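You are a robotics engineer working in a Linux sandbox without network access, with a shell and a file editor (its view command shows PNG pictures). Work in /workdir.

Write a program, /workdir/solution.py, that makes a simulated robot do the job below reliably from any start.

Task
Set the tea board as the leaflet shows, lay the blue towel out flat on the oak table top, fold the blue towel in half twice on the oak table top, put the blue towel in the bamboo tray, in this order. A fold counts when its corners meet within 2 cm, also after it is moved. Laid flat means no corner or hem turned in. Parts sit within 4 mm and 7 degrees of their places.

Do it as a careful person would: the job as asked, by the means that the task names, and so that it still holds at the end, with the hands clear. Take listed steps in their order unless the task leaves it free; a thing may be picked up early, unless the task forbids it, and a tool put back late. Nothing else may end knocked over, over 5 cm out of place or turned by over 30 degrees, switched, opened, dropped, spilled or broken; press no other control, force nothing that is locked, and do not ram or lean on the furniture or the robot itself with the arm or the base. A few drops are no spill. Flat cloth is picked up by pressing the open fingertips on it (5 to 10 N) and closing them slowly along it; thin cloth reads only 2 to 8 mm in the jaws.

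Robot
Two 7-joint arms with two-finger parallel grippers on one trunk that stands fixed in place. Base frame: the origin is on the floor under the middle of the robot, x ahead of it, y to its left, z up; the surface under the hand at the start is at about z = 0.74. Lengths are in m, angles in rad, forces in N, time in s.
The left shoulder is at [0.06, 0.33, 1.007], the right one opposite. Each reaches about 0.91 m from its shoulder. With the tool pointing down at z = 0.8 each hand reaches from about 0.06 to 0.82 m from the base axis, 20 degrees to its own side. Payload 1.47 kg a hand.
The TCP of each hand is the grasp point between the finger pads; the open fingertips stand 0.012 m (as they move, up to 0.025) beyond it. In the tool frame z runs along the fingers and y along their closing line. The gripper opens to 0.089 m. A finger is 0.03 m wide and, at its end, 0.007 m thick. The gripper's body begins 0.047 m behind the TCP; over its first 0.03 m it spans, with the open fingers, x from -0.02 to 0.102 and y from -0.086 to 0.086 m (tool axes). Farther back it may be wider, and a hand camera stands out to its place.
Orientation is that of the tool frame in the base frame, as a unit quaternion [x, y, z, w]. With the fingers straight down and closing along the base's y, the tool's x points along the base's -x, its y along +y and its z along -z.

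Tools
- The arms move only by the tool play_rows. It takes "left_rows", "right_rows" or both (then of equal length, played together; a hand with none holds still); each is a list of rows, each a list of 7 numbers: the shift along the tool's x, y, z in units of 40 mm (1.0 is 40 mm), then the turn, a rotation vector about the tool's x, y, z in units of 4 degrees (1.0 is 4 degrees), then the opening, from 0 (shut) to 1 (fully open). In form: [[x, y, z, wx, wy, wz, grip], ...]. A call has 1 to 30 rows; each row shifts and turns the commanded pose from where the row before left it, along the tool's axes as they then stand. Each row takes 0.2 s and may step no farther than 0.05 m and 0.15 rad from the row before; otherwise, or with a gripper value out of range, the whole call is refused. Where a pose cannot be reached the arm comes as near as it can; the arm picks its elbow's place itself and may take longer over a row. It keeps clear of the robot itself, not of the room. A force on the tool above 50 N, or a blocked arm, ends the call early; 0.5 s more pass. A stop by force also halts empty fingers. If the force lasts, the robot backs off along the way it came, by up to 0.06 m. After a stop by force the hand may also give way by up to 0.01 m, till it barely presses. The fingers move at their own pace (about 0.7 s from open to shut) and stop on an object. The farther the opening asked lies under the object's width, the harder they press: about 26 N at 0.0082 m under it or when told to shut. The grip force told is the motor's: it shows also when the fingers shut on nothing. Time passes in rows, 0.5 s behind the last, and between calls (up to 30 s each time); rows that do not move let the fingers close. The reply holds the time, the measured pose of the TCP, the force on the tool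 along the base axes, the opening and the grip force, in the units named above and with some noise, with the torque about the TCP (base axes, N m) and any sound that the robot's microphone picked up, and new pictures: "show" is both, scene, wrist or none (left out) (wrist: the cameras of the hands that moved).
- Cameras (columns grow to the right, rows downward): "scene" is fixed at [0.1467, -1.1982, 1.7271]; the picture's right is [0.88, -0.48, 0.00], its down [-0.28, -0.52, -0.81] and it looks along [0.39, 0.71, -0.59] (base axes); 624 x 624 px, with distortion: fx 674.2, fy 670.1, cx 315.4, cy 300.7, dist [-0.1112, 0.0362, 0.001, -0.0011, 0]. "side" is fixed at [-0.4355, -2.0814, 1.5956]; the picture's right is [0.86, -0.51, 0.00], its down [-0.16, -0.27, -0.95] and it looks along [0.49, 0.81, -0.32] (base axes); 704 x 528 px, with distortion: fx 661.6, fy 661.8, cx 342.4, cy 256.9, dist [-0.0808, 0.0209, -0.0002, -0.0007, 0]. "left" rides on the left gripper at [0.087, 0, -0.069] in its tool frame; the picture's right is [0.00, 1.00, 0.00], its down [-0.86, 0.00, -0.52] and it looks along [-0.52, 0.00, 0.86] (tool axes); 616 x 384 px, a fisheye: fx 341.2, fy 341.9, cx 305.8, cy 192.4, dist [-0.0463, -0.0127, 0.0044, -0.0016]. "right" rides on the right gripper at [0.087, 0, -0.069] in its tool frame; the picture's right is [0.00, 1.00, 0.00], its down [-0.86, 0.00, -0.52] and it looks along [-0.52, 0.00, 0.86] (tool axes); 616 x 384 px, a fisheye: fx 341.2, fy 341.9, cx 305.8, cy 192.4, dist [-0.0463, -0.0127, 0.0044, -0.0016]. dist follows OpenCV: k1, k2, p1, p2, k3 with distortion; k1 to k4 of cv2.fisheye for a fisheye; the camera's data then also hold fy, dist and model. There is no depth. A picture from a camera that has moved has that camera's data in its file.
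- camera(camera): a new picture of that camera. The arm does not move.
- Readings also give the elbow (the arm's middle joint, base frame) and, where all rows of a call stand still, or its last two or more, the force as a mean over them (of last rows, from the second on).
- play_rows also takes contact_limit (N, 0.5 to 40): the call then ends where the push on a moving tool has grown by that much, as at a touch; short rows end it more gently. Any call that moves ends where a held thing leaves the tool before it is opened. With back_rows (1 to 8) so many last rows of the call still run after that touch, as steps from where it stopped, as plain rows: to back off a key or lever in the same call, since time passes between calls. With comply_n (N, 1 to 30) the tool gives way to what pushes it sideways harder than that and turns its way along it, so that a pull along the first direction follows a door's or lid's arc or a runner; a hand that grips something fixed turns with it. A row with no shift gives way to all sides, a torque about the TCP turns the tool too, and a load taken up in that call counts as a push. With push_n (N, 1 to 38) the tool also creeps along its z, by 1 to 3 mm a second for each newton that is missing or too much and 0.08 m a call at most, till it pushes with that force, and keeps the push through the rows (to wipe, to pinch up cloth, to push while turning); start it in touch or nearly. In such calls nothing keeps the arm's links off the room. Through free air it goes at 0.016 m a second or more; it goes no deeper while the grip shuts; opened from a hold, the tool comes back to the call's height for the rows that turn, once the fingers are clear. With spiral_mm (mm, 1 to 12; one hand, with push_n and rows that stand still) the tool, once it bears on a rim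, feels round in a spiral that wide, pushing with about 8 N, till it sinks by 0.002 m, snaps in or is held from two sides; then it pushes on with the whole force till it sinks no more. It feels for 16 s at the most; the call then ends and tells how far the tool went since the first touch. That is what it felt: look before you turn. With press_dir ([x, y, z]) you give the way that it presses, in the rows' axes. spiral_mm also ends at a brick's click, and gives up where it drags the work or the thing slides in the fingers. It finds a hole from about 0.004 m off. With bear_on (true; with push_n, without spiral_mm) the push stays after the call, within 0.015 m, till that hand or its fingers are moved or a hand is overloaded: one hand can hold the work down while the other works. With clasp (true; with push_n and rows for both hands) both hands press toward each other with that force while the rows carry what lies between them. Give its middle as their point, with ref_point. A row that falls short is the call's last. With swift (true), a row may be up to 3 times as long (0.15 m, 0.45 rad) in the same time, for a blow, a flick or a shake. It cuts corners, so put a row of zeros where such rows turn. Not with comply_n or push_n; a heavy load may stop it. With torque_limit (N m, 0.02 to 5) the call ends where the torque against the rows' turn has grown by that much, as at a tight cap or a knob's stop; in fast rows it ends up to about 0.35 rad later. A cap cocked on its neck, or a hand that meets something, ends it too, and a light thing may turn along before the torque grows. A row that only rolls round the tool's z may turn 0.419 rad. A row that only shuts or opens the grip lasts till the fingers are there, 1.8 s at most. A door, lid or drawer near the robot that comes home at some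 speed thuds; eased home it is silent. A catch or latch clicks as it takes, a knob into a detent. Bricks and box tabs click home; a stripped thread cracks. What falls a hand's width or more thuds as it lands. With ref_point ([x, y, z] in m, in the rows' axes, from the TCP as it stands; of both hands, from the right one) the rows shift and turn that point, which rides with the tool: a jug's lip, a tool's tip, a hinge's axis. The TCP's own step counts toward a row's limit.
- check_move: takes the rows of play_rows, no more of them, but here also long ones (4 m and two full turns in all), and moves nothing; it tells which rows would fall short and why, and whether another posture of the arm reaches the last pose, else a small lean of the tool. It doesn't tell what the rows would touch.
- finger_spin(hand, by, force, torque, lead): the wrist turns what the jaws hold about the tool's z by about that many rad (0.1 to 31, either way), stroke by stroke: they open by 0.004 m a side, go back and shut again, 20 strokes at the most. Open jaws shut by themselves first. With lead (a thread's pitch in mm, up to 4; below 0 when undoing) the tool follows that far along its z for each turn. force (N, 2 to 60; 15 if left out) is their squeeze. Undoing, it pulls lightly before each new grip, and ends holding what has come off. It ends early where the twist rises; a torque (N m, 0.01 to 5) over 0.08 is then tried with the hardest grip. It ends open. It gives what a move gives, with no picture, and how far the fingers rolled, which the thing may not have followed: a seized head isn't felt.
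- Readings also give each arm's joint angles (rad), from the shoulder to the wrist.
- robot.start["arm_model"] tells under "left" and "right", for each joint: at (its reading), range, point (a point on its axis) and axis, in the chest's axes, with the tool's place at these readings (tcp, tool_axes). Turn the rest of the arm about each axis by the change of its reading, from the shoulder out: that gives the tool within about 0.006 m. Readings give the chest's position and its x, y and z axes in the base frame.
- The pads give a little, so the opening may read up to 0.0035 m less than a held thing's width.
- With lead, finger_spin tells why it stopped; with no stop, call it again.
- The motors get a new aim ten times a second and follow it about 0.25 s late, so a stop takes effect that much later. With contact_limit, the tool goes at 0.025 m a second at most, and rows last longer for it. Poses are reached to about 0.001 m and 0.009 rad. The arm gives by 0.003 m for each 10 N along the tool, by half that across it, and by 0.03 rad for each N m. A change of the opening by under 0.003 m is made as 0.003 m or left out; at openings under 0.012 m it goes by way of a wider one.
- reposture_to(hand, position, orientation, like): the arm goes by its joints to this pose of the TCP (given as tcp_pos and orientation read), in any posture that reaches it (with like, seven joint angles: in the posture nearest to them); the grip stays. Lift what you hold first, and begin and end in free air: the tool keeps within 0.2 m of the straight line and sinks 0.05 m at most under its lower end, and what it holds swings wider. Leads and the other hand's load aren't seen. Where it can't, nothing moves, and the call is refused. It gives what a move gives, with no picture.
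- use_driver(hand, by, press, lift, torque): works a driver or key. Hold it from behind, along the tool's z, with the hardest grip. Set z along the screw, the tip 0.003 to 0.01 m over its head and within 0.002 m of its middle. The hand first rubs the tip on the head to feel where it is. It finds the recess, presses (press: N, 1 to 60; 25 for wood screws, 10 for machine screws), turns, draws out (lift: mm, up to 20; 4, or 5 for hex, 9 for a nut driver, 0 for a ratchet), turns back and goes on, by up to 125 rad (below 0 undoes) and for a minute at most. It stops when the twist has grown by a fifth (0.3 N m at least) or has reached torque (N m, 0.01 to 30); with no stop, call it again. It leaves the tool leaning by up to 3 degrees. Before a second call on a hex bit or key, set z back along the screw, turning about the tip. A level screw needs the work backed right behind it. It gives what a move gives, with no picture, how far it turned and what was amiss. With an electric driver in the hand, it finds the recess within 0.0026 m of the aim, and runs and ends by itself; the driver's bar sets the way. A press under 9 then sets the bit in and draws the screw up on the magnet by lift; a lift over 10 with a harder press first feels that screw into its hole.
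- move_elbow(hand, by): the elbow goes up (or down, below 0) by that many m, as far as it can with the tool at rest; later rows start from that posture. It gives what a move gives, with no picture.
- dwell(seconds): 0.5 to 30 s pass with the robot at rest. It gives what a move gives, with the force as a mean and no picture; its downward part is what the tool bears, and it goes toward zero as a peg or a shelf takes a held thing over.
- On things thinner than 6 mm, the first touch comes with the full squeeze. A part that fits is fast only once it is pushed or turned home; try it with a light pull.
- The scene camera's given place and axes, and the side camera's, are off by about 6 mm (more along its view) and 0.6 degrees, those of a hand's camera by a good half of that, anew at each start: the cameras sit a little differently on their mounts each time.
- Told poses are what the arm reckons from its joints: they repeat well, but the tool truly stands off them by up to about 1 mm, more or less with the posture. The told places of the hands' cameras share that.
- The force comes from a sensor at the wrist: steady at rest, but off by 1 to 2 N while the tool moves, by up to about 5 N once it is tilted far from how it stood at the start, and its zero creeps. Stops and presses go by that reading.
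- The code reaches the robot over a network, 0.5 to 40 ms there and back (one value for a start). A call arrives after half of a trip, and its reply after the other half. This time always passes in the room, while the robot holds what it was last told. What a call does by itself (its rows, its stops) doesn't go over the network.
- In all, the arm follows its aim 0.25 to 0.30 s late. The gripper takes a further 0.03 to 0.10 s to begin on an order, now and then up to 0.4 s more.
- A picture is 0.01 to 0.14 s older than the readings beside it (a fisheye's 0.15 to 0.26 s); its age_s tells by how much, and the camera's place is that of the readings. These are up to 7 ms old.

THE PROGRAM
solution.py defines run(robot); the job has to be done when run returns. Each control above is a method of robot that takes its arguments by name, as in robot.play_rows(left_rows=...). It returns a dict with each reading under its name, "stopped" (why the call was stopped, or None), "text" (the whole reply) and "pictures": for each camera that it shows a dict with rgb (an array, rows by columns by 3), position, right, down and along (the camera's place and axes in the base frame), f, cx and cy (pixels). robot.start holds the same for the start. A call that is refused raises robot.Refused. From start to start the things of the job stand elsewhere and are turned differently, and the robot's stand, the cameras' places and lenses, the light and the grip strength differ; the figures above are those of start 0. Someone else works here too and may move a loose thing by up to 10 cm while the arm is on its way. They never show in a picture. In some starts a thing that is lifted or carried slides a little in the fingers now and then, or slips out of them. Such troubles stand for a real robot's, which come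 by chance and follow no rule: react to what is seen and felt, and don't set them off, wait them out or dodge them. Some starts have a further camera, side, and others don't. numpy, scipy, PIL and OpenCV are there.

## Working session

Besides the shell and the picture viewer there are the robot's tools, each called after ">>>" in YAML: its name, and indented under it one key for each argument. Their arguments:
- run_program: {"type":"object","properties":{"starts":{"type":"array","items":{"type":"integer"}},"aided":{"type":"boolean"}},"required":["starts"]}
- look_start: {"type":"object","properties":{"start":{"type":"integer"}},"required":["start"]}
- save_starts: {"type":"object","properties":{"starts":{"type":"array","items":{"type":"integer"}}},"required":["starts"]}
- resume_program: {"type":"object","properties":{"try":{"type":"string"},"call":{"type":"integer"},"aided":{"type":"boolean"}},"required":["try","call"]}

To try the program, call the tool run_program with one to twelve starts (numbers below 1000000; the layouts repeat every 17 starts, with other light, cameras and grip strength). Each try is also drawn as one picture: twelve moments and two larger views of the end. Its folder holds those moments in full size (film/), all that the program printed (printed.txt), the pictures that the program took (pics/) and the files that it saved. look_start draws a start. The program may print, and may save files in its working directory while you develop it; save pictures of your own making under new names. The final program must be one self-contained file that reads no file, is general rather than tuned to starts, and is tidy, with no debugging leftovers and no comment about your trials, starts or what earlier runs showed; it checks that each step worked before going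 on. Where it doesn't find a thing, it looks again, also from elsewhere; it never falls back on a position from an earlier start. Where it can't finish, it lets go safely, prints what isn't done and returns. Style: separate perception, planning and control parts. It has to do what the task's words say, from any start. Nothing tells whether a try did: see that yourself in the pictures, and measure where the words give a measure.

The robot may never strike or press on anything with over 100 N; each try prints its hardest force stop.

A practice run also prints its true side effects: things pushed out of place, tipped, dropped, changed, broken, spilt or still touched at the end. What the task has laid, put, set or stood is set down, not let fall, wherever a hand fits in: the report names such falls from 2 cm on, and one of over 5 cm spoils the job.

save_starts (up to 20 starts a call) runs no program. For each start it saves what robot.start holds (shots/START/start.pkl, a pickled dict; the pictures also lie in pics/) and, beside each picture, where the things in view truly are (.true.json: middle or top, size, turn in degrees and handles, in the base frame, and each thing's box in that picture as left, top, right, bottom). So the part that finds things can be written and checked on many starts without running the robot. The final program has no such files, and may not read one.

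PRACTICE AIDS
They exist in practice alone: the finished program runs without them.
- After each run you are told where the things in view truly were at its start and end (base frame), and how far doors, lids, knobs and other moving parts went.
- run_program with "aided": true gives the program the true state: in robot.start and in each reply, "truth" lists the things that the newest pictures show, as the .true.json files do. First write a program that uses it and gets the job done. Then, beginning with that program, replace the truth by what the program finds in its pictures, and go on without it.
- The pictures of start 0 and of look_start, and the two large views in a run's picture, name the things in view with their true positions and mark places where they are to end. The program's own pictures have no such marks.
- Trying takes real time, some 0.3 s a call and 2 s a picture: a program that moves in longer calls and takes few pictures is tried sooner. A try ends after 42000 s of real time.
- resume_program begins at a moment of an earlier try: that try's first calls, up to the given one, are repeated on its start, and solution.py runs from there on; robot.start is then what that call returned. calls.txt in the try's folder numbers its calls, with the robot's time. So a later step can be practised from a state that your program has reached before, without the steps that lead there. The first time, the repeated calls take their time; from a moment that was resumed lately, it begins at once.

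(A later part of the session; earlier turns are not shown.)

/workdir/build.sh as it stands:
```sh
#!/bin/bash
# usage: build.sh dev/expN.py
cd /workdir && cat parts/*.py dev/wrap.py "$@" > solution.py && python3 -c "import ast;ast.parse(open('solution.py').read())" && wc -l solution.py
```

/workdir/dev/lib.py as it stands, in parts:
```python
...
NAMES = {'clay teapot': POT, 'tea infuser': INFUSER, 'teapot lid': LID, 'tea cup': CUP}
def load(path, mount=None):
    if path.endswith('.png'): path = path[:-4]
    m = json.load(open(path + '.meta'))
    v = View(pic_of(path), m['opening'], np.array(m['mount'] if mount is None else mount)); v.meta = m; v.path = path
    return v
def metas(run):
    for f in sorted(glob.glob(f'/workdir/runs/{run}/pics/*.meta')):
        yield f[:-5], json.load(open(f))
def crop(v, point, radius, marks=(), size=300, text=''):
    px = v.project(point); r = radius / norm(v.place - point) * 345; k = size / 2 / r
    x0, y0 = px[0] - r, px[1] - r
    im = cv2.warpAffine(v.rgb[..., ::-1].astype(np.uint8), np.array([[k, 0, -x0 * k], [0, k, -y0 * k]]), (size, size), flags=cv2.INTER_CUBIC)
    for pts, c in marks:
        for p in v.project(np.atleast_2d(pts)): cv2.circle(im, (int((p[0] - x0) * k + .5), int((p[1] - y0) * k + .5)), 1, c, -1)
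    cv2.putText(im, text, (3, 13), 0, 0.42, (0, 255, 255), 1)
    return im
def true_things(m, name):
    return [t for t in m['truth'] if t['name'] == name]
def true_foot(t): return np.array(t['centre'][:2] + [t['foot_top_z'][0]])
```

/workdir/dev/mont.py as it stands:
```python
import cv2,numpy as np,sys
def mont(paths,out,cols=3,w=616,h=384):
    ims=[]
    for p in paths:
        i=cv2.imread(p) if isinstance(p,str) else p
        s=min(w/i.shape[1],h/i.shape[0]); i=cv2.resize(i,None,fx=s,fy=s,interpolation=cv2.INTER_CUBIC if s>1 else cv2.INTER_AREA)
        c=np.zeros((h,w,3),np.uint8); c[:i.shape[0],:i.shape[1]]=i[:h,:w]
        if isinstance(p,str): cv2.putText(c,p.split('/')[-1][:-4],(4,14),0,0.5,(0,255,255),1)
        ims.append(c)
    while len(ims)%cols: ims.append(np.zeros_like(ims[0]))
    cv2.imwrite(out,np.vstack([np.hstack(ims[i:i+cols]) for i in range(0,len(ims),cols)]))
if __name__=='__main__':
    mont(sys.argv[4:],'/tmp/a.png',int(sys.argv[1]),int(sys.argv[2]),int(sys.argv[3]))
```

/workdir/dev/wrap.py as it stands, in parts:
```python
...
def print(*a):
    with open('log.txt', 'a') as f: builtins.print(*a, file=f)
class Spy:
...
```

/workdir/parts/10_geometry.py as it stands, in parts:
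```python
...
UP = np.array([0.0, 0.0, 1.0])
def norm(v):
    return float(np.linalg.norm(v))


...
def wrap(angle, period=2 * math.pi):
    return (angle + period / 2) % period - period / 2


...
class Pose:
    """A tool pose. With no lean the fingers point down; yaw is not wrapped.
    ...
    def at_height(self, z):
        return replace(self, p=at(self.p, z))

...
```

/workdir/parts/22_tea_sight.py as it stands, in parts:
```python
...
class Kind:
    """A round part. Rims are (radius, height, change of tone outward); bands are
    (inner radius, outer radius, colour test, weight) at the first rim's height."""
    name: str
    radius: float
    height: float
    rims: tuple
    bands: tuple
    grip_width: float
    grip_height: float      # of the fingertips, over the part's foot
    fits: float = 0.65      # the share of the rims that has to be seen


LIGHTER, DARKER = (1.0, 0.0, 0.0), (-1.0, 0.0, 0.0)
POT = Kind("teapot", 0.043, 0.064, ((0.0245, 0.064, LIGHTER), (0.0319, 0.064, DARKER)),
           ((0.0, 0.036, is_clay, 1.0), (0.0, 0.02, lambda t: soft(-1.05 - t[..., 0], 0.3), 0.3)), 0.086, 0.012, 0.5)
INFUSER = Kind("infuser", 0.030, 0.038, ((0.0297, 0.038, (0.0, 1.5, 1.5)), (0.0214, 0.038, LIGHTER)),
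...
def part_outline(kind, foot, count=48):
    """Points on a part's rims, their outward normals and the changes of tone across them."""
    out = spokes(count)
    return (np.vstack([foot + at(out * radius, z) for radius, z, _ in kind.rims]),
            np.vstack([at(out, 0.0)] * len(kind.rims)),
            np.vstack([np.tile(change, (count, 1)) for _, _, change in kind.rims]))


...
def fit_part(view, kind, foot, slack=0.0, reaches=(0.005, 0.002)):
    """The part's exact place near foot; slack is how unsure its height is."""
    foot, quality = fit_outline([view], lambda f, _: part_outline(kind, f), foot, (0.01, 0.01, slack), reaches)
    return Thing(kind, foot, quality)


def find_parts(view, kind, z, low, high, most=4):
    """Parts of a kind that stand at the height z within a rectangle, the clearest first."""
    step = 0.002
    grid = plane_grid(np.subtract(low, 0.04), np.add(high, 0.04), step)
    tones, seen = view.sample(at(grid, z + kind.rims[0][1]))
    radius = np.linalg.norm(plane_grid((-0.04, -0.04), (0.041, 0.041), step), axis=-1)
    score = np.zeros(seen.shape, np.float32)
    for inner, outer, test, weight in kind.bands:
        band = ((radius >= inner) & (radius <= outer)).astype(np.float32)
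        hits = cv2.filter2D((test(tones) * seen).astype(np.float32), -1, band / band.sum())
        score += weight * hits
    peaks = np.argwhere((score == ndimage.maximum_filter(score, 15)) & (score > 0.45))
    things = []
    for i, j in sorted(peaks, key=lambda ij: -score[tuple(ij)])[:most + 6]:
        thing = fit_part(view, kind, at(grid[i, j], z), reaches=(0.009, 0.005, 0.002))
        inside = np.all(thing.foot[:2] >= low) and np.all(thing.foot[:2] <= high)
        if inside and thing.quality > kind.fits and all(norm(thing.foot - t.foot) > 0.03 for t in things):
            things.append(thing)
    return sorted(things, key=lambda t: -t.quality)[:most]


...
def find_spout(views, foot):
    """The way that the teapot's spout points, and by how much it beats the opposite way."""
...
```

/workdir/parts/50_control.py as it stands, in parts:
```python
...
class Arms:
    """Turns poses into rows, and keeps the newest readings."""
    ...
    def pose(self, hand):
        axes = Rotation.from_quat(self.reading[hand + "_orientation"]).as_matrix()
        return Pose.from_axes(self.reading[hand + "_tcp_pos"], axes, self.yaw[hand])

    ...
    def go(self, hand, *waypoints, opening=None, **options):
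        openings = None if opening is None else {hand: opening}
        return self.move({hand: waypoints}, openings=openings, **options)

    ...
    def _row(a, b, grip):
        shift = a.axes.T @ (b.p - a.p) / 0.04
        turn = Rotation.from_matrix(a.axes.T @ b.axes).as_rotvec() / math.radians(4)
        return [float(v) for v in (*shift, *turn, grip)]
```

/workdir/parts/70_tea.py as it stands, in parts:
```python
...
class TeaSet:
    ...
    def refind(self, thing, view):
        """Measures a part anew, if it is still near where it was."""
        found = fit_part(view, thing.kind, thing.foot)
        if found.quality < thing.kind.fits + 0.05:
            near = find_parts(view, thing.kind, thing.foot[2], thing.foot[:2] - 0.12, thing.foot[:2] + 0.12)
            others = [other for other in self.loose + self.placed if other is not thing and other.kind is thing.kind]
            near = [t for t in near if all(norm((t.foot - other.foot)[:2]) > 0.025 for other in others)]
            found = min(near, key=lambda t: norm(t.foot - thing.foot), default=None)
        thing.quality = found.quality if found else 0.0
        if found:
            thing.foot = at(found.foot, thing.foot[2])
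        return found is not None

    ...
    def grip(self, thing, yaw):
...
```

View /tmp/a.png

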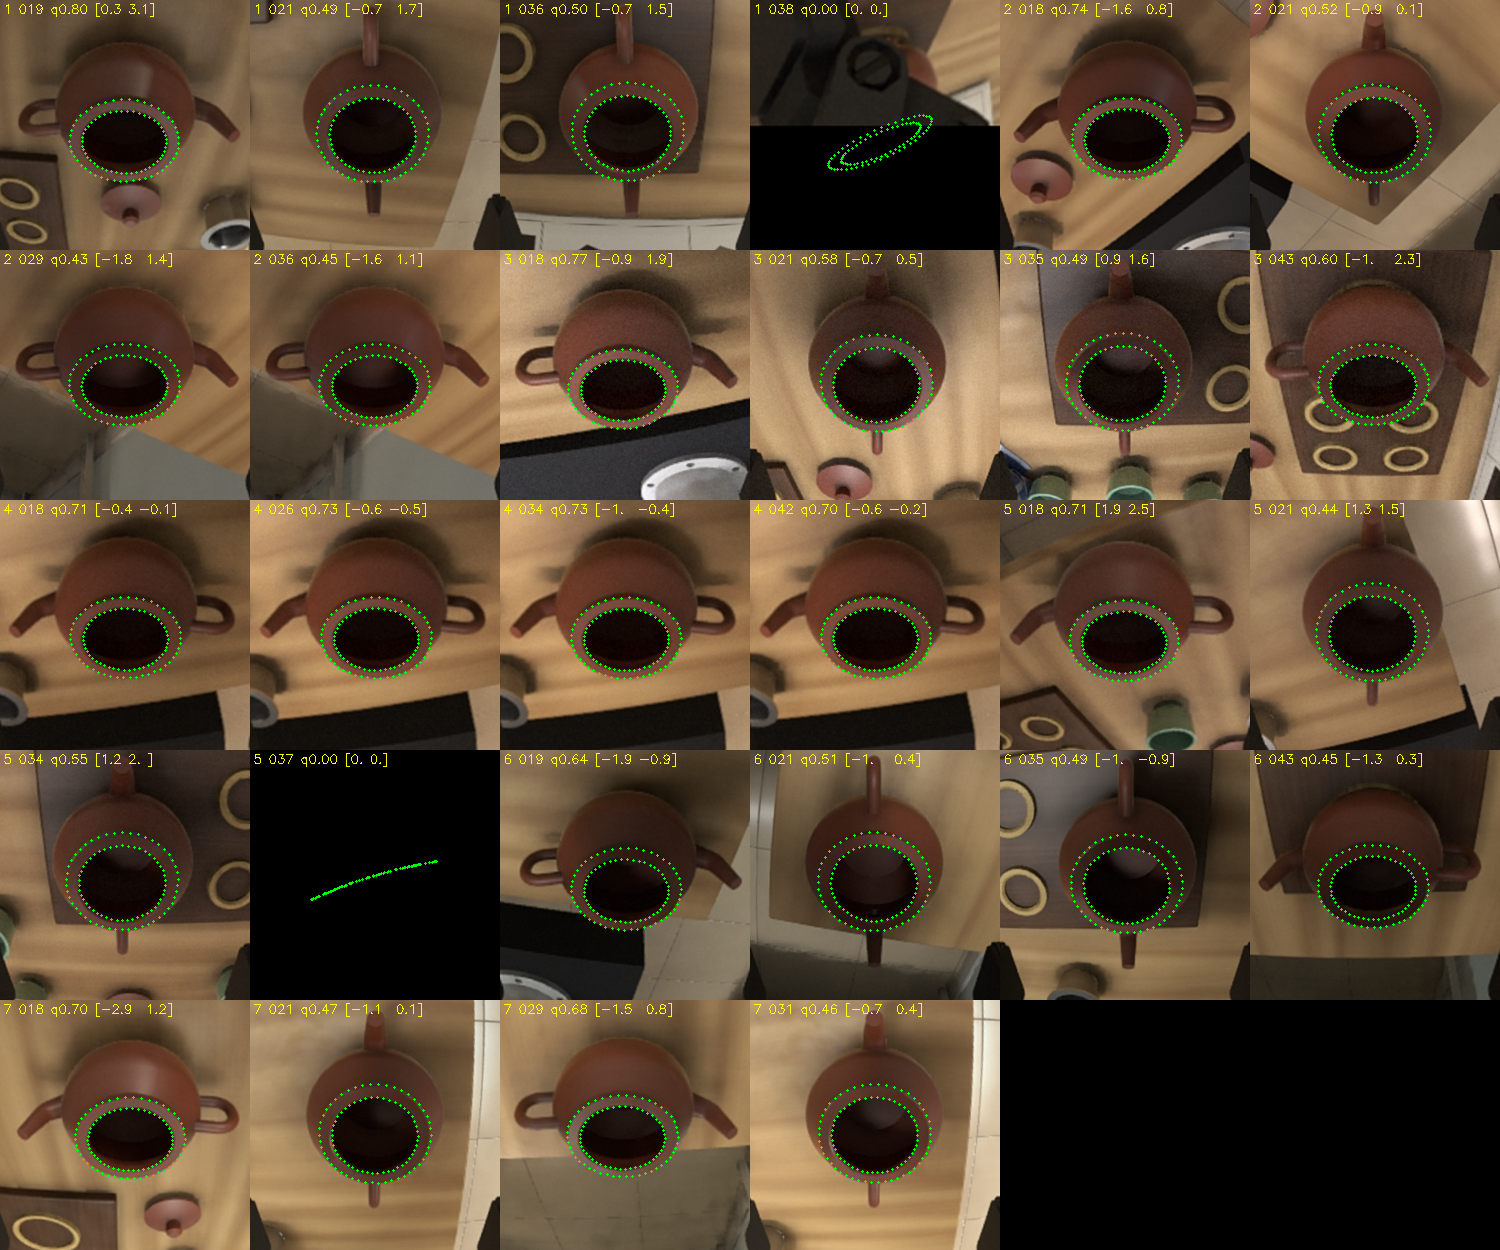

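```bash
cd /workdir && cat > dev/moves.py <<'EOF'
import sys,glob,json
import numpy as np
def moves(run):
    last={}
    for f in sorted(glob.glob(f'/workdir/runs/{run}/pics/*.meta')):
        m=json.load(open(f))
        for t in m['truth'] or []:
            if 'centre' not in t or t['name']=='tea cup': continue
            c=np.array(t['centre']); k=t['name']
            if k in last and np.linalg.norm(c-last[k])>0.0025: print(' call',m['call'],f[-14:-5],m['who'][0],k,last[k],'->',c,t.get('yaw'),t.get('tilt'))
            last[k]=c
if __name__=='__main__':
    for r in sys.argv[1:]: print(r); moves(r)
EOF
python3 dev/moves.py 006_start5 006_start1; grep -v towel runs/006_start5/trace.txt | sed -n 14,62p | cut -c1-200
```

```text
006_start5
 call 22 027_right take_and_set clay teapot [ 0.331 -0.415  0.772] -> [ 0.508 -0.138  0.798] -89.0 0
 call 28 034_right hover clay teapot [ 0.508 -0.138  0.798] -> [ 0.507 -0.139  0.784] -90.0 0
 call 35 043_right take_and_set tea infuser [ 0.248 -0.252  0.759] -> [ 0.287 -0.239  0.81 ] -52.0 0
 call 41 050_right hover tea board [ 0.508 -0.208  0.748] -> [ 0.549 -0.19   0.748] -92.0 0
 call 41 050_right hover clay teapot [ 0.507 -0.139  0.784] -> [ 0.552 -0.121  0.784] -94.0 0
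 call 41 050_right hover tea infuser [ 0.287 -0.239  0.81 ] -> [ 0.491 -0.146  0.774] -73.0 11
 call 41 050_right hover tea set leaflet [ 0.714 -0.14   0.873] -> [ 0.727 -0.14   0.873] -91.0 0
006_start1
 call 23 029_right take_and_set clay teapot [ 0.46  -0.466  0.772] -> [ 0.587 -0.19   0.798] -89.0 0
 call 29 036_right hover clay teapot [ 0.587 -0.19   0.798] -> [ 0.585 -0.19   0.784] -87.0 0
 call 36 045_right take_and_set tea infuser [ 0.346 -0.331  0.759] -> [ 0.584 -0.189  0.843] -94.0 0
 call 42 052_right hover tea infuser [ 0.584 -0.189  0.843] -> [ 0.585 -0.19   0.799] -93.0 0
 call 49 060_right take_and_set teapot lid [ 0.444 -0.339  0.756] -> [ 0.584 -0.187  0.845] -156.0 0
 call 55 067_right hover teapot lid [ 0.584 -0.187  0.845] -> [ 0.584 -0.189  0.827] -155.0 0
14 t=27.1 real=115 measure_pot/look_from/travel  | r [0.3156, -0.4534, 0.8962] F[0.0, 0.2, 0.1] op0.0888 ff0 q7 0.74
15 camera pics/018_right.png measure_pot/look_from/view
16 t=30.8 real=129 hover/look_from/travel  | r [0.332, -0.4146, 0.882] F[-0.1, 0.0, 0.1] op0.0888 ff0 q7 -0.47
17 camera pics/021_right.png hover/look_from/view
18 t=32.1 real=136 set_part/take_and_set/grip  | r [0.3329, -0.414, 0.8237] F[0.1, 0.1, 0.0] op0.0888 ff0 q7 -0.49
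19 t=35.0 real=147 set_part/take_and_set/grip  | r [0.3333, -0.4144, 0.7679] F[0.1, -0.1, 0.1] op0.0888 ff0 q7 -0.47
20 t=36.0 real=152 take_and_set/grip/jaws  | r [0.3333, -0.4145, 0.7682] F[-0.7, -0.1, 2.0] op0.0856 ff28 q7 -0.48
21 t=40.1 real=176 set_part/take_and_set/carry  | r [0.5093, -0.1376, 0.7926] F[-0.1, 0.0, -1.7] op0.0856 ff28 q7 -0.12
22 camera pics/027_right.png take_and_set/lower/view
23 t=41.2 real=183 set_part/take_and_set/lower  | r [0.5081, -0.1379, 0.7912] F[0.0, 0.1, -1.6] op0.0856 ff28 q7 -0.12
24 t=42.7 real=193 set_part/take_and_set/lower stopped in row 4 (right hand): the force on the tool changed by as much as was asked; the commanded pose now l | r [0.5083, -0.139, 0.7812] F[0.0, -0.1, 
25 t=43.5 real=196 take_and_set/let_go/jaws  | r [0.5085, -0.139, 0.7813] F[0.0, -0.1, 0.0] op0.0888 ff0 q7 -0.13
26 t=45.0 real=201 set_part/take_and_set/let_go  | r [0.5082, -0.1385, 0.8439] F[0.1, -0.2, 0.0] op0.0888 ff0 q7 -0.04
27 t=46.1 real=205 hover/look_from/travel  | r [0.5082, -0.1381, 0.8931] F[-0.1, 0.1, -0.1] op0.0888 ff0 q7 0.04
28 camera pics/034_right.png hover/look_from/view
29 t=48.6 real=216 hover/look_from/travel  | r [0.2506, -0.2515, 0.8575] F[0.2, 0.0, 0.1] op0.0708 ff0 q7 -0.47
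30 camera pics/037_right.png hover/look_from/view
31 t=50.4 real=226 set_part/take_and_set/grip  | r [0.25, -0.2501, 0.8051] F[-0.1, 0.0, 0.0] op0.0708 ff0 q7 -0.67
32 t=51.6 real=230 set_part/take_and_set/grip  | r [0.2501, -0.2497, 0.7931] F[-0.1, 0.0, 0.1] op0.0708 ff0 q7 -0.65
33 t=52.5 real=235 take_and_set/grip/jaws  | r [0.2501, -0.2496, 0.7932] F[-0.2, 0.0, 0.4] op0.0588 ff28 q7 -0.66
34 t=54.0 real=244 set_part/take_and_set/carry  | r [0.2891, -0.2388, 0.844] F[-0.1, 0.1, -0.1] op0.0588 ff28 q7 -0.72 !! right hand out of reach, approached as far as the arm can: row 4 (row 4: the a
35 camera pics/043_right.png take_and_set/lower/view
36 t=60.4 real=281 set_part/take_and_set/lower  | r [0.51, -0.1397, 0.8438] F[-5.8, -2.0, 6.2] op0.0588 ff28 q7 -0.41
37 t=61.4 real=287 set_part/take_and_set/lower stopped in row 2 (right hand): the force on the tool changed by as much as was asked; the commanded pose now l | r [0.5111, -0.1397, 0.8434] F[-0.3, 0.0,
38 t=62.4 real=292 take_and_set/let_go/jaws  | r [0.5111, -0.1396, 0.8434] F[-0.2, 0.0, 0.0] op0.0712 ff0 q7 -0.41
39 t=63.1 real=295 set_part/take_and_set/let_go  | r [0.5108, -0.1393, 0.8628] F[0.2, 0.0, -0.2] op0.0712 ff0 q7 -0.39
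40 t=64.3 real=299 hover/look_from/travel  | r [0.5096, -0.1368, 0.8963] F[0.1, 0.0, 0.1] op0.0712 ff0 q7 -0.36
41 camera pics/050_right.png hover/look_from/view
42 t=69.9 real=317 lookout/look_from/travel  | r [0.4107, 0.0205, 1.071] F[-0.3, 0.2, 0.1] op0.0888 ff0 q7 -2.65
43 camera pics/053_right.png lookout/look_from/view
44 t=73.7 real=329 lookout/look_from/travel  | r [0.409, -0.3604, 1.0713] F[-0.3, 0.2, 0.0] op0.0888 ff0 q7 -3.07
45 camera pics/055_right.png lookout/look_from/view
46 t=76.2 real=339 lookout/look_from/travel  | r [0.2999, -0.1998, 1.0711] F[-0.3, 0.1, 0.1] op0.0888 ff0 q7 -2.50
47 camera pics/058_right.png lookout/look_from/view
48 t=79.3 real=350 lookout/look_from/travel  | r [0.4397, 0.0955, 1.0702] F[-0.4, 0.2, 0.0] op0.0888 ff0 q7 -2.39 !! right hand out of reach, approached as far as the arm can: row 8 (row 8: the arm is
49 camera pics/060_right.png lookout/look_from/view
50 t=84.6 real=365 hover/look_from/travel  | r [0.4867, -0.1487, 0.867] F[0.1, 0.1, -0.1] op0.0708 ff0 q7 -0.76
51 camera pics/063_right.png hover/look_from/view
52 t=89.5 real=382 lookout/look_from/travel  | r [0.4105, 0.0203, 1.0712] F[-0.1, 0.2, -0.1] op0.0888 ff0 q7 -2.64
53 camera pics/065_right.png lookout/look_from/view
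54 t=92.8 real=391 lookout/look_from/travel  | r [0.4097, -0.3599, 1.0732] F[-0.2, 0.2, -0.2] op0.0888 ff0 q7 -3.06
55 camera pics/068_right.png lookout/look_from/view
56 t=95.3 real=399 lookout/look_from/travel  | r [0.2995, -0.1992, 1.071] F[-0.2, 0.2, -0.2] op0.0888 ff0 q7 -2.50
57 camera pics/070_right.png lookout/look_from/view
58 t=98.3 real=409 lookout/look_from/travel  | r [0.441, 0.0934, 1.0724] F[-0.2, 0.2, -0.2] op0.0888 ff0 q7 -2.40 !! right hand out of reach, approached as far as the arm can: row 8 (row 8: the arm is
59 camera pics/073_right.png lookout/look_from/view
60 t=103.8 real=426 hover/look_from/travel  | r [0.4867, -0.1493, 0.8676] F[-0.1, 0.2, 0.0] op0.0708 ff0 q7 -0.88
61 camera pics/076_right.png hover/look_from/view
62 t=108.7 real=447 lookout/look_from/travel  | r [0.4101, 0.0202, 1.0711] F[-0.1, 0.0, -0.1] op0.0888 ff0 q7 -2.65
```

```bash
cd /workdir && grep -h '!!' runs/006_start*/trace.txt | sed 's/.*!!/!!/' | cut -c1-260 | sort | uniq -c | sort -rn | head; grep -n "^34\|^33" runs/006_start5/calls.txt | cut -c1-600; grep -l '!!' runs/006*/trace.txt; grep '!!' runs/006_start[1-7]/trace.txt | cut -c1-130
```

```text
      4 !! right hand out of reach, approached as far as the arm can: row 8 (row 8: the arm is stretched; short by 0.046 m and 0.0 rad)
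      3 !! right hand out of reach, approached as far as the arm can: row 9 (row 9: joint 3, 7 at its end (1 is at the shoulder); short by 0.033 m and 0.0 rad)
      3 !! right hand out of reach, approached as far as the arm can: row 8 (row 8: the arm is stretched; short by 0.047 m and 0.0 rad)
      3 !! right hand out of reach, approached as far as the arm can: row 8 (row 8: the arm is stretched; short by 0.045 m and 0.0 rad)
      1 !! right hand out of reach, approached as far as the arm can: row 9 (row 9: joint 3, 7 at its end (1 is at the shoulder); short by 0.032 m and 0.0 rad)
      1 !! right hand out of reach, approached as far as the arm can: row 4 (row 4: the arm would meet the robot's body; short by 0.019 m and 0.0 rad)
33:33 52.5 s play_rows
34:34 54.0 s play_rows
runs/006_start1/trace.txt
runs/006_start5/trace.txt
runs/006_start1/trace.txt:62 t=91.3 real=381 lookout/look_from/travel  | r [0.4396, 0.0962, 1.0703] F[-0.5, -0.2, 0.3] op0.0888 ff
runs/006_start1/trace.txt:76 t=115.0 real=469 lookout/look_from/travel  | r [0.4384, 0.0953, 1.0697] F[-0.4, -0.2, 0.2] op0.0884 f
runs/006_start1/trace.txt:78 t=118.3 real=484 lookout/look_from/travel  | r [0.4629, -0.2876, 1.0698] F[-0.3, -0.1, 0.1] op0.0888 
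runs/006_start1/trace.txt:90 t=136.3 real=565 lookout/look_from/travel  | r [0.441, 0.0944, 1.0693] F[-0.5, -0.5, 0.0] op0.0888 ff
runs/006_start1/trace.txt:92 t=139.7 real=581 lookout/look_from/travel  | r [0.4629, -0.2881, 1.0701] F[-0.4, -0.3, 0.1] op0.0888 
runs/006_start1/trace.txt:104 t=157.4 real=660 lookout/look_from/travel  | r [0.44, 0.0953, 1.0711] F[-0.7, -0.5, 0.2] op0.0884 ff
runs/006_start1/trace.txt:106 t=160.9 real=675 lookout/look_from/travel  | r [0.464, -0.2875, 1.071] F[-0.6, -0.3, 0.3] op0.0888 f
runs/006_start1/trace.txt:118 t=179.0 real=754 lookout/look_from/travel  | r [0.4404, 0.095, 1.0696] F[-0.7, -0.8, 0.1] op0.0888 f
runs/006_start1/trace.txt:120 t=182.4 real=769 lookout/look_from/travel  | r [0.4631, -0.2879, 1.0705] F[-0.6, -0.5, 0.0] op0.0888
runs/006_start5/trace.txt:34 t=54.0 real=244 set_part/take_and_set/carry  | r [0.2891, -0.2388, 0.844] F[-0.1, 0.1, -0.1] op0.0588
runs/006_start5/trace.txt:48 t=79.3 real=350 lookout/look_from/travel  | r [0.4397, 0.0955, 1.0702] F[-0.4, 0.2, 0.0] op0.0888 ff0
runs/006_start5/trace.txt:58 t=98.3 real=409 lookout/look_from/travel  | r [0.441, 0.0934, 1.0724] F[-0.2, 0.2, -0.2] op0.0888 ff0
runs/006_start5/trace.txt:68 t=118.3 real=491 lookout/look_from/travel  | r [0.4398, 0.094, 1.0704] F[-0.2, 0.1, -0.3] op0.0888 ff
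runs/006_start5/trace.txt:78 t=137.6 real=578 lookout/look_from/travel  | r [0.4404, 0.0948, 1.0715] F[-0.3, 0.2, -0.2] op0.0888 f
runs/006_start5/trace.txt:88 t=157.4 real=668 lookout/look_from/travel  | r [0.4407, 0.0933, 1.0699] F[-0.2, 0.1, -0.2] op0.0888 f
```

```bash
cd /workdir && python3 - <<'EOF'
import pickle,numpy as np
d=pickle.load(open('shots/0/start.pkl','rb'))
for j in d['arm_model']['right']['joints'] if 'joints' in d['arm_model']['right'] else []: print(j)
print({k:v for k,v in d['arm_model']['right'].items() if k!='joints'})
EOF
cat > dev/exp3.py <<'EOF'
def run(robot):
    spy = Spy(robot); arms = Arms(spy); h = 'right'
    R = arms.reading
    print(R['right_joint angles'], R['right_elbow'], arms.pose(h))
    def check(*poses):
        tr = [arms.pose(h)] + list(poses)
        r = robot.check_move(right_rows=[arms._row(a, b, arms.grip[h]) for a, b in zip(tr, tr[1:])])
        print({k: v for k, v in r.items() if k != 'pictures'})
    p = arms.pose(h); up = p.at_height(0.844)
    for dy in (0, 0.5, -0.5, 1, -1):
        check(up, Pose(np.array([0.51, -0.14, 0.844]), p.yaw + dy))
    check(up.at_height(0.9), Pose(np.array([0.51, -0.14, 0.9]), p.yaw))
    arms.go(h, up, Pose(np.array([0.51, -0.14, 0.87]), p.yaw), speed=0.16)
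    print(arms.reading['text'])
    arms.go(h, Pose(np.array([0.4, -0.2, 0.87]), p.yaw), speed=0.16)
    print(arms.reading['text'])
    r = spy.move_elbow(hand=h, by=0.1); print(r['text'])
    r = spy.camera(camera='scene')
EOF
./build.sh dev/exp3.py
```

```text
{'at': [1.3926, -0.25011, -1.139, 2.07677, -0.24627, 1.18368, -2.78153], 'range': [[-3.05433, 3.05433], [-2.02458, 2.05949], [-3.05433, 3.05433], [-0.05236, 3.15905], [-3.05433, 3.05433], [-1.65806, 3.10669], [-3.05433, 3.05433]], 'point': [[0.06, -0.33, 0.0], [0.06, -0.33, 0.0], [0.0471, -0.4014, 0.2839], [0.0978, -0.3889, 0.2893], [0.4277, -0.2847, 0.2291], [0.4277, -0.2847, 0.2291], [0.4987, -0.2579, 0.132]], 'axis': [[0.0, 0.0, 1.0], [-0.9842, 0.1772, 0.0], [-0.0439, -0.2437, 0.9689], [-0.256, 0.9402, 0.2248], [0.866, 0.3264, -0.3789], [-0.353, 0.9356, -0.0008], [-0.0012, -0.0013, -1.0]], 'slides': [False, False, False, False, False, False, False], 'tcp': [0.4985, -0.2581, -0.0178], 'tool_axes': [[-1.0, -0.0007, 0.0012], [-0.0007, 1.0, -0.0013], [-0.0012, -0.0013, -1.0]]}
1080 solution.py
```

>>> resume_program:
  try: "006_start5"
  call: 33
  aided: true

```text
start 5: the program ran to its end; ended at 59 s after 10 calls; force stops 0; side effects: none; picture: runs/007_start5/film.png
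truly, at the start (base frame, m): tea board middle [0.508, -0.208, 0.748], turned -89.0 degrees; clay teapot middle [0.331, -0.415, 0.772], turned -112.0 degrees; tea infuser middle [0.248, -0.252, 0.759], turned -52.0 degrees; teapot lid middle [0.305, -0.147, 0.756], turned 81.0 degrees; tea cup middle [0.213, -0.045, 0.76], turned 28.0 degrees; tea cup middle [0.328, -0.036, 0.76], turned -83.0 degrees; tea cup middle [0.35, -0.261, 0.76], turned -89.0 degrees; tea cup middle [0.427, -0.02, 0.76], turned -134.0 degrees; blue towel middle [0.429, 0.145, 0.757], its own corners [[0.466, 0.195, 0.745], [0.459, 0.072, 0.741], [0.281, 0.133, 0.741], [0.445, 0.275, 0.741]], 34% lying open; oak table top top [0.515, 0.06, 0.74], turned -90.0 degrees; cloth tray top [0.33, 0.41, 0.745], turned -90.0 degrees; tea set leaflet middle [0.714, -0.14, 0.873], turned -89.0 degrees; bamboo tray middle [0.33, 0.41, 0.751], turned -90.0 degrees
truly, at the end (base frame, m): tea board middle [0.508, -0.208, 0.748], turned -89.0 degrees; clay teapot middle [0.507, -0.139, 0.784], turned -90.0 degrees; tea infuser middle [0.248, -0.25, 0.759], turned -53.0 degrees; teapot lid middle [0.305, -0.147, 0.756], turned 81.0 degrees; tea cup middle [0.213, -0.045, 0.76], turned 28.0 degrees; tea cup middle [0.328, -0.036, 0.76], turned -83.0 degrees; tea cup middle [0.35, -0.261, 0.76], turned -89.0 degrees; tea cup middle [0.427, -0.02, 0.76], turned -134.0 degrees; blue towel middle [0.429, 0.145, 0.757], its own corners [[0.466, 0.195, 0.745], [0.459, 0.072, 0.741], [0.281, 0.133, 0.741], [0.445, 0.275, 0.741]], 34% lying open; oak table top top [0.515, 0.06, 0.74], turned -90.0 degrees; cloth tray top [0.33, 0.41, 0.745], turned -90.0 degrees; bamboo tray middle [0.33, 0.41, 0.751],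 turned -90.0 degrees; tea set leaflet middle [0.714, -0.14, 0.873], turned -89.0 degrees
```

```bash
cd /workdir && cut -c1-420 runs/007_start5/log.txt; ls runs/007_start5/pics
```

```text
[2.555, 1.616, -1.759, 3.035, 1.391, 1.635, -0.656] [-0.156, -0.1251, 1.0041] Pose(p=array([ 0.2498, -0.2497,  0.7932]), yaw=-2.967336147839599, lean=array([0.0038, 0.0023]))
{'stopped': None, 'text': "right hand would fall short: row 2 (row 2: the arm would meet the robot's body; short by 0.235 m and 0.0 rad; another posture of the arm reaches the last pose)", 'right hand would fall short': "row 2 (row 2: the arm would meet the robot's body; short by 0.235 m and 0.0 rad; another posture of the arm reaches the last pose)", 'truth': [{'name': 'tea board', 'centre': [0.508, -0.208, 0.748], 
{'stopped': None, 'text': 'every row is in reach', 'every row is in reach': '', 'truth': [{'name': 'tea board', 'centre': [0.508, -0.208, 0.748], 'size': [0.26, 0.156, 0.017], 'yaw': -89.0, 'tilt': 0, 'foot_top_z': [0.74, 0.757]}, {'name': 'clay teapot', 'centre': [0.507, -0.139, 0.784], 'size': [0.086, 0.142, 0.064], 'yaw': -90.0, 'tilt': 0, 'foot_top_z': [0.752, 0.816]}, {'name': 'tea infuser', 'centre': [0.248, -0
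{'stopped': None, 'text': "right hand would fall short: row 2 (row 2: the arm would meet the robot's body; short by 0.219 m and 0.384 rad; another posture of the arm reaches the last pose)", 'right hand would fall short': "row 2 (row 2: the arm would meet the robot's body; short by 0.219 m and 0.384 rad; another posture of the arm reaches the last pose)", 'truth': [{'name': 'tea board', 'centre': [0.508, -0.208, 0.74
{'stopped': None, 'text': 'every row is in reach', 'every row is in reach': '', 'truth': [{'name': 'tea board', 'centre': [0.508, -0.208, 0.748], 'size': [0.26, 0.156, 0.017], 'yaw': -89.0, 'tilt': 0, 'foot_top_z': [0.74, 0.757]}, {'name': 'clay teapot', 'centre': [0.507, -0.139, 0.784], 'size': [0.086, 0.142, 0.064], 'yaw': -90.0, 'tilt': 0, 'foot_top_z': [0.752, 0.816]}, {'name': 'tea infuser', 'centre': [0.248, -0
{'stopped': None, 'text': "right hand would fall short: row 2 (row 2: the arm would meet the robot's body; short by 0.241 m and 0.855 rad; another posture of the arm reaches the last pose)", 'right hand would fall short': "row 2 (row 2: the arm would meet the robot's body; short by 0.241 m and 0.855 rad; another posture of the arm reaches the last pose)", 'truth': [{'name': 'tea board', 'centre': [0.508, -0.208, 0.74
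{'stopped': None, 'text': 'every row is in reach', 'every row is in reach': '', 'truth': [{'name': 'tea board', 'centre': [0.508, -0.208, 0.748], 'size': [0.26, 0.156, 0.017], 'yaw': -89.0, 'tilt': 0, 'foot_top_z': [0.74, 0.757]}, {'name': 'clay teapot', 'centre': [0.507, -0.139, 0.784], 'size': [0.086, 0.142, 0.064], 'yaw': -90.0, 'tilt': 0, 'foot_top_z': [0.752, 0.816]}, {'name': 'tea infuser', 'centre': [0.248, -0
time: 55.9
left_tcp_pos: [0.3306, 0.4191, 1.0402]
left_orientation: [-0.232, 0.973, -0.001, 0.001]
left_force: [-0.4, 0.2, 0.1]
left_moment: [-0.03, -0.05, 0.01]
left_opening: 0.0888
left_finger_force: 0.1
left_joint angles: [0.328, -0.775, -0.454, 2.403, -0.312, 1.464, -2.646]
left_elbow: [-0.0949, 0.407, 1.249]
right_tcp_pos: [0.5104, -0.1401, 0.8694]
right_orientation: [0.996, 0.087, -0.002, 0.0]
right_force: [-0.1, 0.0, 0.0]
right_moment: [-0.01, -0.02, 0.01]
right_opening: 0.0588
right_finger_force: 0.1
right_joint angles: [1.644, 1.114, -1.611, 2.014, 1.136, 1.415, -0.518]
right_elbow: [0.093, -0.0652, 1.138]
right joints allow a turn about the tool's z of: [3.665, -2.967]
chest position: [0.0, 0.0001, 1.0072]
chest axes: [[1.0, 0.0, 0.0], [0.0, 1.0, 0.0], [0.0, 0.0, 1.0]]
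time: 57.4
left_tcp_pos: [0.3307, 0.4191, 1.0402]
left_orientation: [-0.232, 0.973, -0.001, 0.001]
left_force: [-0.2, 0.2, -0.5]
left_moment: [-0.04, -0.03, 0.01]
left_opening: 0.0888
left_finger_force: 0.0
left_joint angles: [0.328, -0.775, -0.454, 2.403, -0.312, 1.464, -2.648]
left_elbow: [-0.0949, 0.407, 1.249]
right_tcp_pos: [0.3997, -0.2007, 0.8693]
right_orientation: [0.996, 0.087, 0.0, 0.0]
right_force: [-0.1, 0.2, 0.0]
right_moment: [-0.02, -0.01, 0.01]
right_opening: 0.0588
right_finger_force: 0.0
right_joint angles: [2.016, 1.133, -1.836, 2.468, 1.094, 1.388, -0.641]
right_elbow: [-0.0061, -0.0739, 1.144]
right joints allow a turn about the tool's z of: [3.84, -2.967]
chest position: [0.0, 0.0001, 1.0072]
chest axes: [[1.0, -0.0001, 0.0], [0.0001, 1.0, 0.0], [0.0, 0.0, 1.0]]
time: 58.6
left_tcp_pos: [0.3307, 0.4191, 1.0402]
left_orientation: [-0.232, 0.973, -0.001, 0.001]
left_force: [-0.2, 0.2, 0.0]
left_moment: [-0.03, -0.02, 0.01]
left_opening: 0.0888
left_finger_force: 0.0
left_joint angles: [0.328, -0.775, -0.454, 2.403, -0.312, 1.464, -2.648]
left_elbow: [-0.0949, 0.407, 1.249]
right_tcp_pos: [0.4002, -0.2004, 0.8697]
right_orientation: [0.996, 0.087, 0.0, 0.0]
right_force: [0.0, -0.1, 0.0]
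right_moment: [0.01, -0.01, 0.01]
right_opening: 0.0588
right_finger_force: 0.0
right_joint angles: [2.185, 0.702, -1.876, 2.508, 0.792, 1.045, -0.422]
right_elbow: [-0.0011, -0.157, 1.241]
chest position: [0.0, -0.0, 1.0072]
chest axes: [[1.0, 0.0, 0.0], [0.0, 1.0, 0.0], [0.0, 0.0, 1.0]]
052_scene.json
052_scene.meta
052_scene.png
```

```bash
cd /workdir && python3 - <<'EOF'
p='parts/22_tea_sight.py'; s=open(p).read()
s=s.replace("((0.0245, 0.064, LIGHTER), (0.0319, 0.064, DARKER))","((0.0245, 0.064, LIGHTER),)")
s=s.replace("""    fits: float = 0.65      # the share of the rims that has to be seen
""","")
s=s.replace("0.3)), 0.086, 0.012, 0.5)","0.3)), 0.086, 0.012)").replace("thing.quality > kind.fits","thing.quality > 0.62")
open(p,'w').write(s)
p='parts/70_tea.py'; s=open(p).read()
s=s.replace("thing.kind.fits + 0.05","0.7")
open(p,'w').write(s)
EOF
cat > /tmp/t3.py <<'EOF'
exec(open('/workdir/dev/lib.py').read())
ims=[]
for s in (1,2,3,4,5,6,7):
    n=0; out=[]
    for f,m in metas(f'006_start{s}'):
        if m['who'][0] in('measure_pot','hover') and n<4:
            v=load(f); t=true_things(m,'clay teapot')
            if not t: continue
            foot=true_foot(t[0]); th=fit_part(v,POT,foot); n+=1
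            if th.quality==0: continue
            sp,mg=find_spout([v],th.foot)
            out.append(f"{m['who'][0][0]} q{th.quality:.2f} {np.round((th.foot-foot)[:2]*1000,1)} sp{np.degrees(wrap(sp-math.radians(t[0]['yaw']+90))):.0f} m{mg:.2f}")
    print(s,' | '.join(out))
for s,n,name in ((1,'045','tea infuser'),(1,'052','tea infuser'),(1,'055','teapot lid'),(1,'060','teapot lid'),(1,'067','teapot lid'),(1,'029','clay teapot'),(3,'028','clay teapot'),(5,'043','tea infuser')):
    fs=[f for f,m in metas(f'006_start{s}') if abs(int(f[-9:-6])-int(n))<=1]
    v=load(fs[0]); t=true_things(v.meta,name)[0]; foot=true_foot(t); th=fit_part(v,NAMES[name],foot)
    ims.append(crop(v,foot+0.02*UP,0.09,[(part_outline(th.kind,th.foot)[0],(0,255,0))],375,f'{s} {n} q{th.quality:.2f} {np.round((th.foot-foot)[:2]*1000,1)} {t["foot_top_z"]}'))
mont(ims,'/tmp/a.png',4,375,375)
EOF
python3 /tmp/t3.py
```

```text
1 m q0.94 [0.4 2.8] sp-1 m0.23 | h q0.88 [-0.7  1.7] sp-1 m0.01 | h q0.77 [-0.7  1.4] sp179 m0.02
2 m q1.00 [-1.5  0.5] sp-1 m0.25 | h q0.85 [-0.7  0.1] sp-2 m0.06 | m q0.77 [-1.9  1.5] sp0 m0.24 | m q0.88 [-1.7  1.2] sp0 m0.24
3 m q0.96 [-0.2  1.7] sp0 m0.24 | h q0.83 [-0.7  0.4] sp0 m0.12 | h q0.48 [2.7 1.7] sp0 m0.18 | m q0.96 [-1.   2.5] sp0 m0.21
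4 m q0.98 [-0.1 -0.1] sp1 m0.28 | m q1.00 [-0.4 -0.5] sp1 m0.27 | m q1.00 [-0.7 -0.4] sp1 m0.28 | m q1.00 [-0.3 -0.3] sp1 m0.26
5 m q0.96 [1.8 2.3] sp-0 m0.21 | h q0.71 [1.2 1.6] sp-0 m0.05 | h q0.77 [1.  1.9] sp0 m0.07
6 m q0.88 [-0.7 -0.9] sp-0 m0.25 | h q0.88 [-1.   0.9] sp-1 m0.00 | h q0.56 [-1.1 -0.9] sp-180 m0.04 | m q0.85 [-1.3  0.3] sp0 m0.24
7 m q0.96 [-3.1  0.9] sp0 m0.21 | h q0.71 [-1.2  0.1] sp0 m0.04 | m q0.96 [-1.8  1. ] sp1 m0.22 | h q0.67 [-0.7  0.3] sp0 m0.06
```

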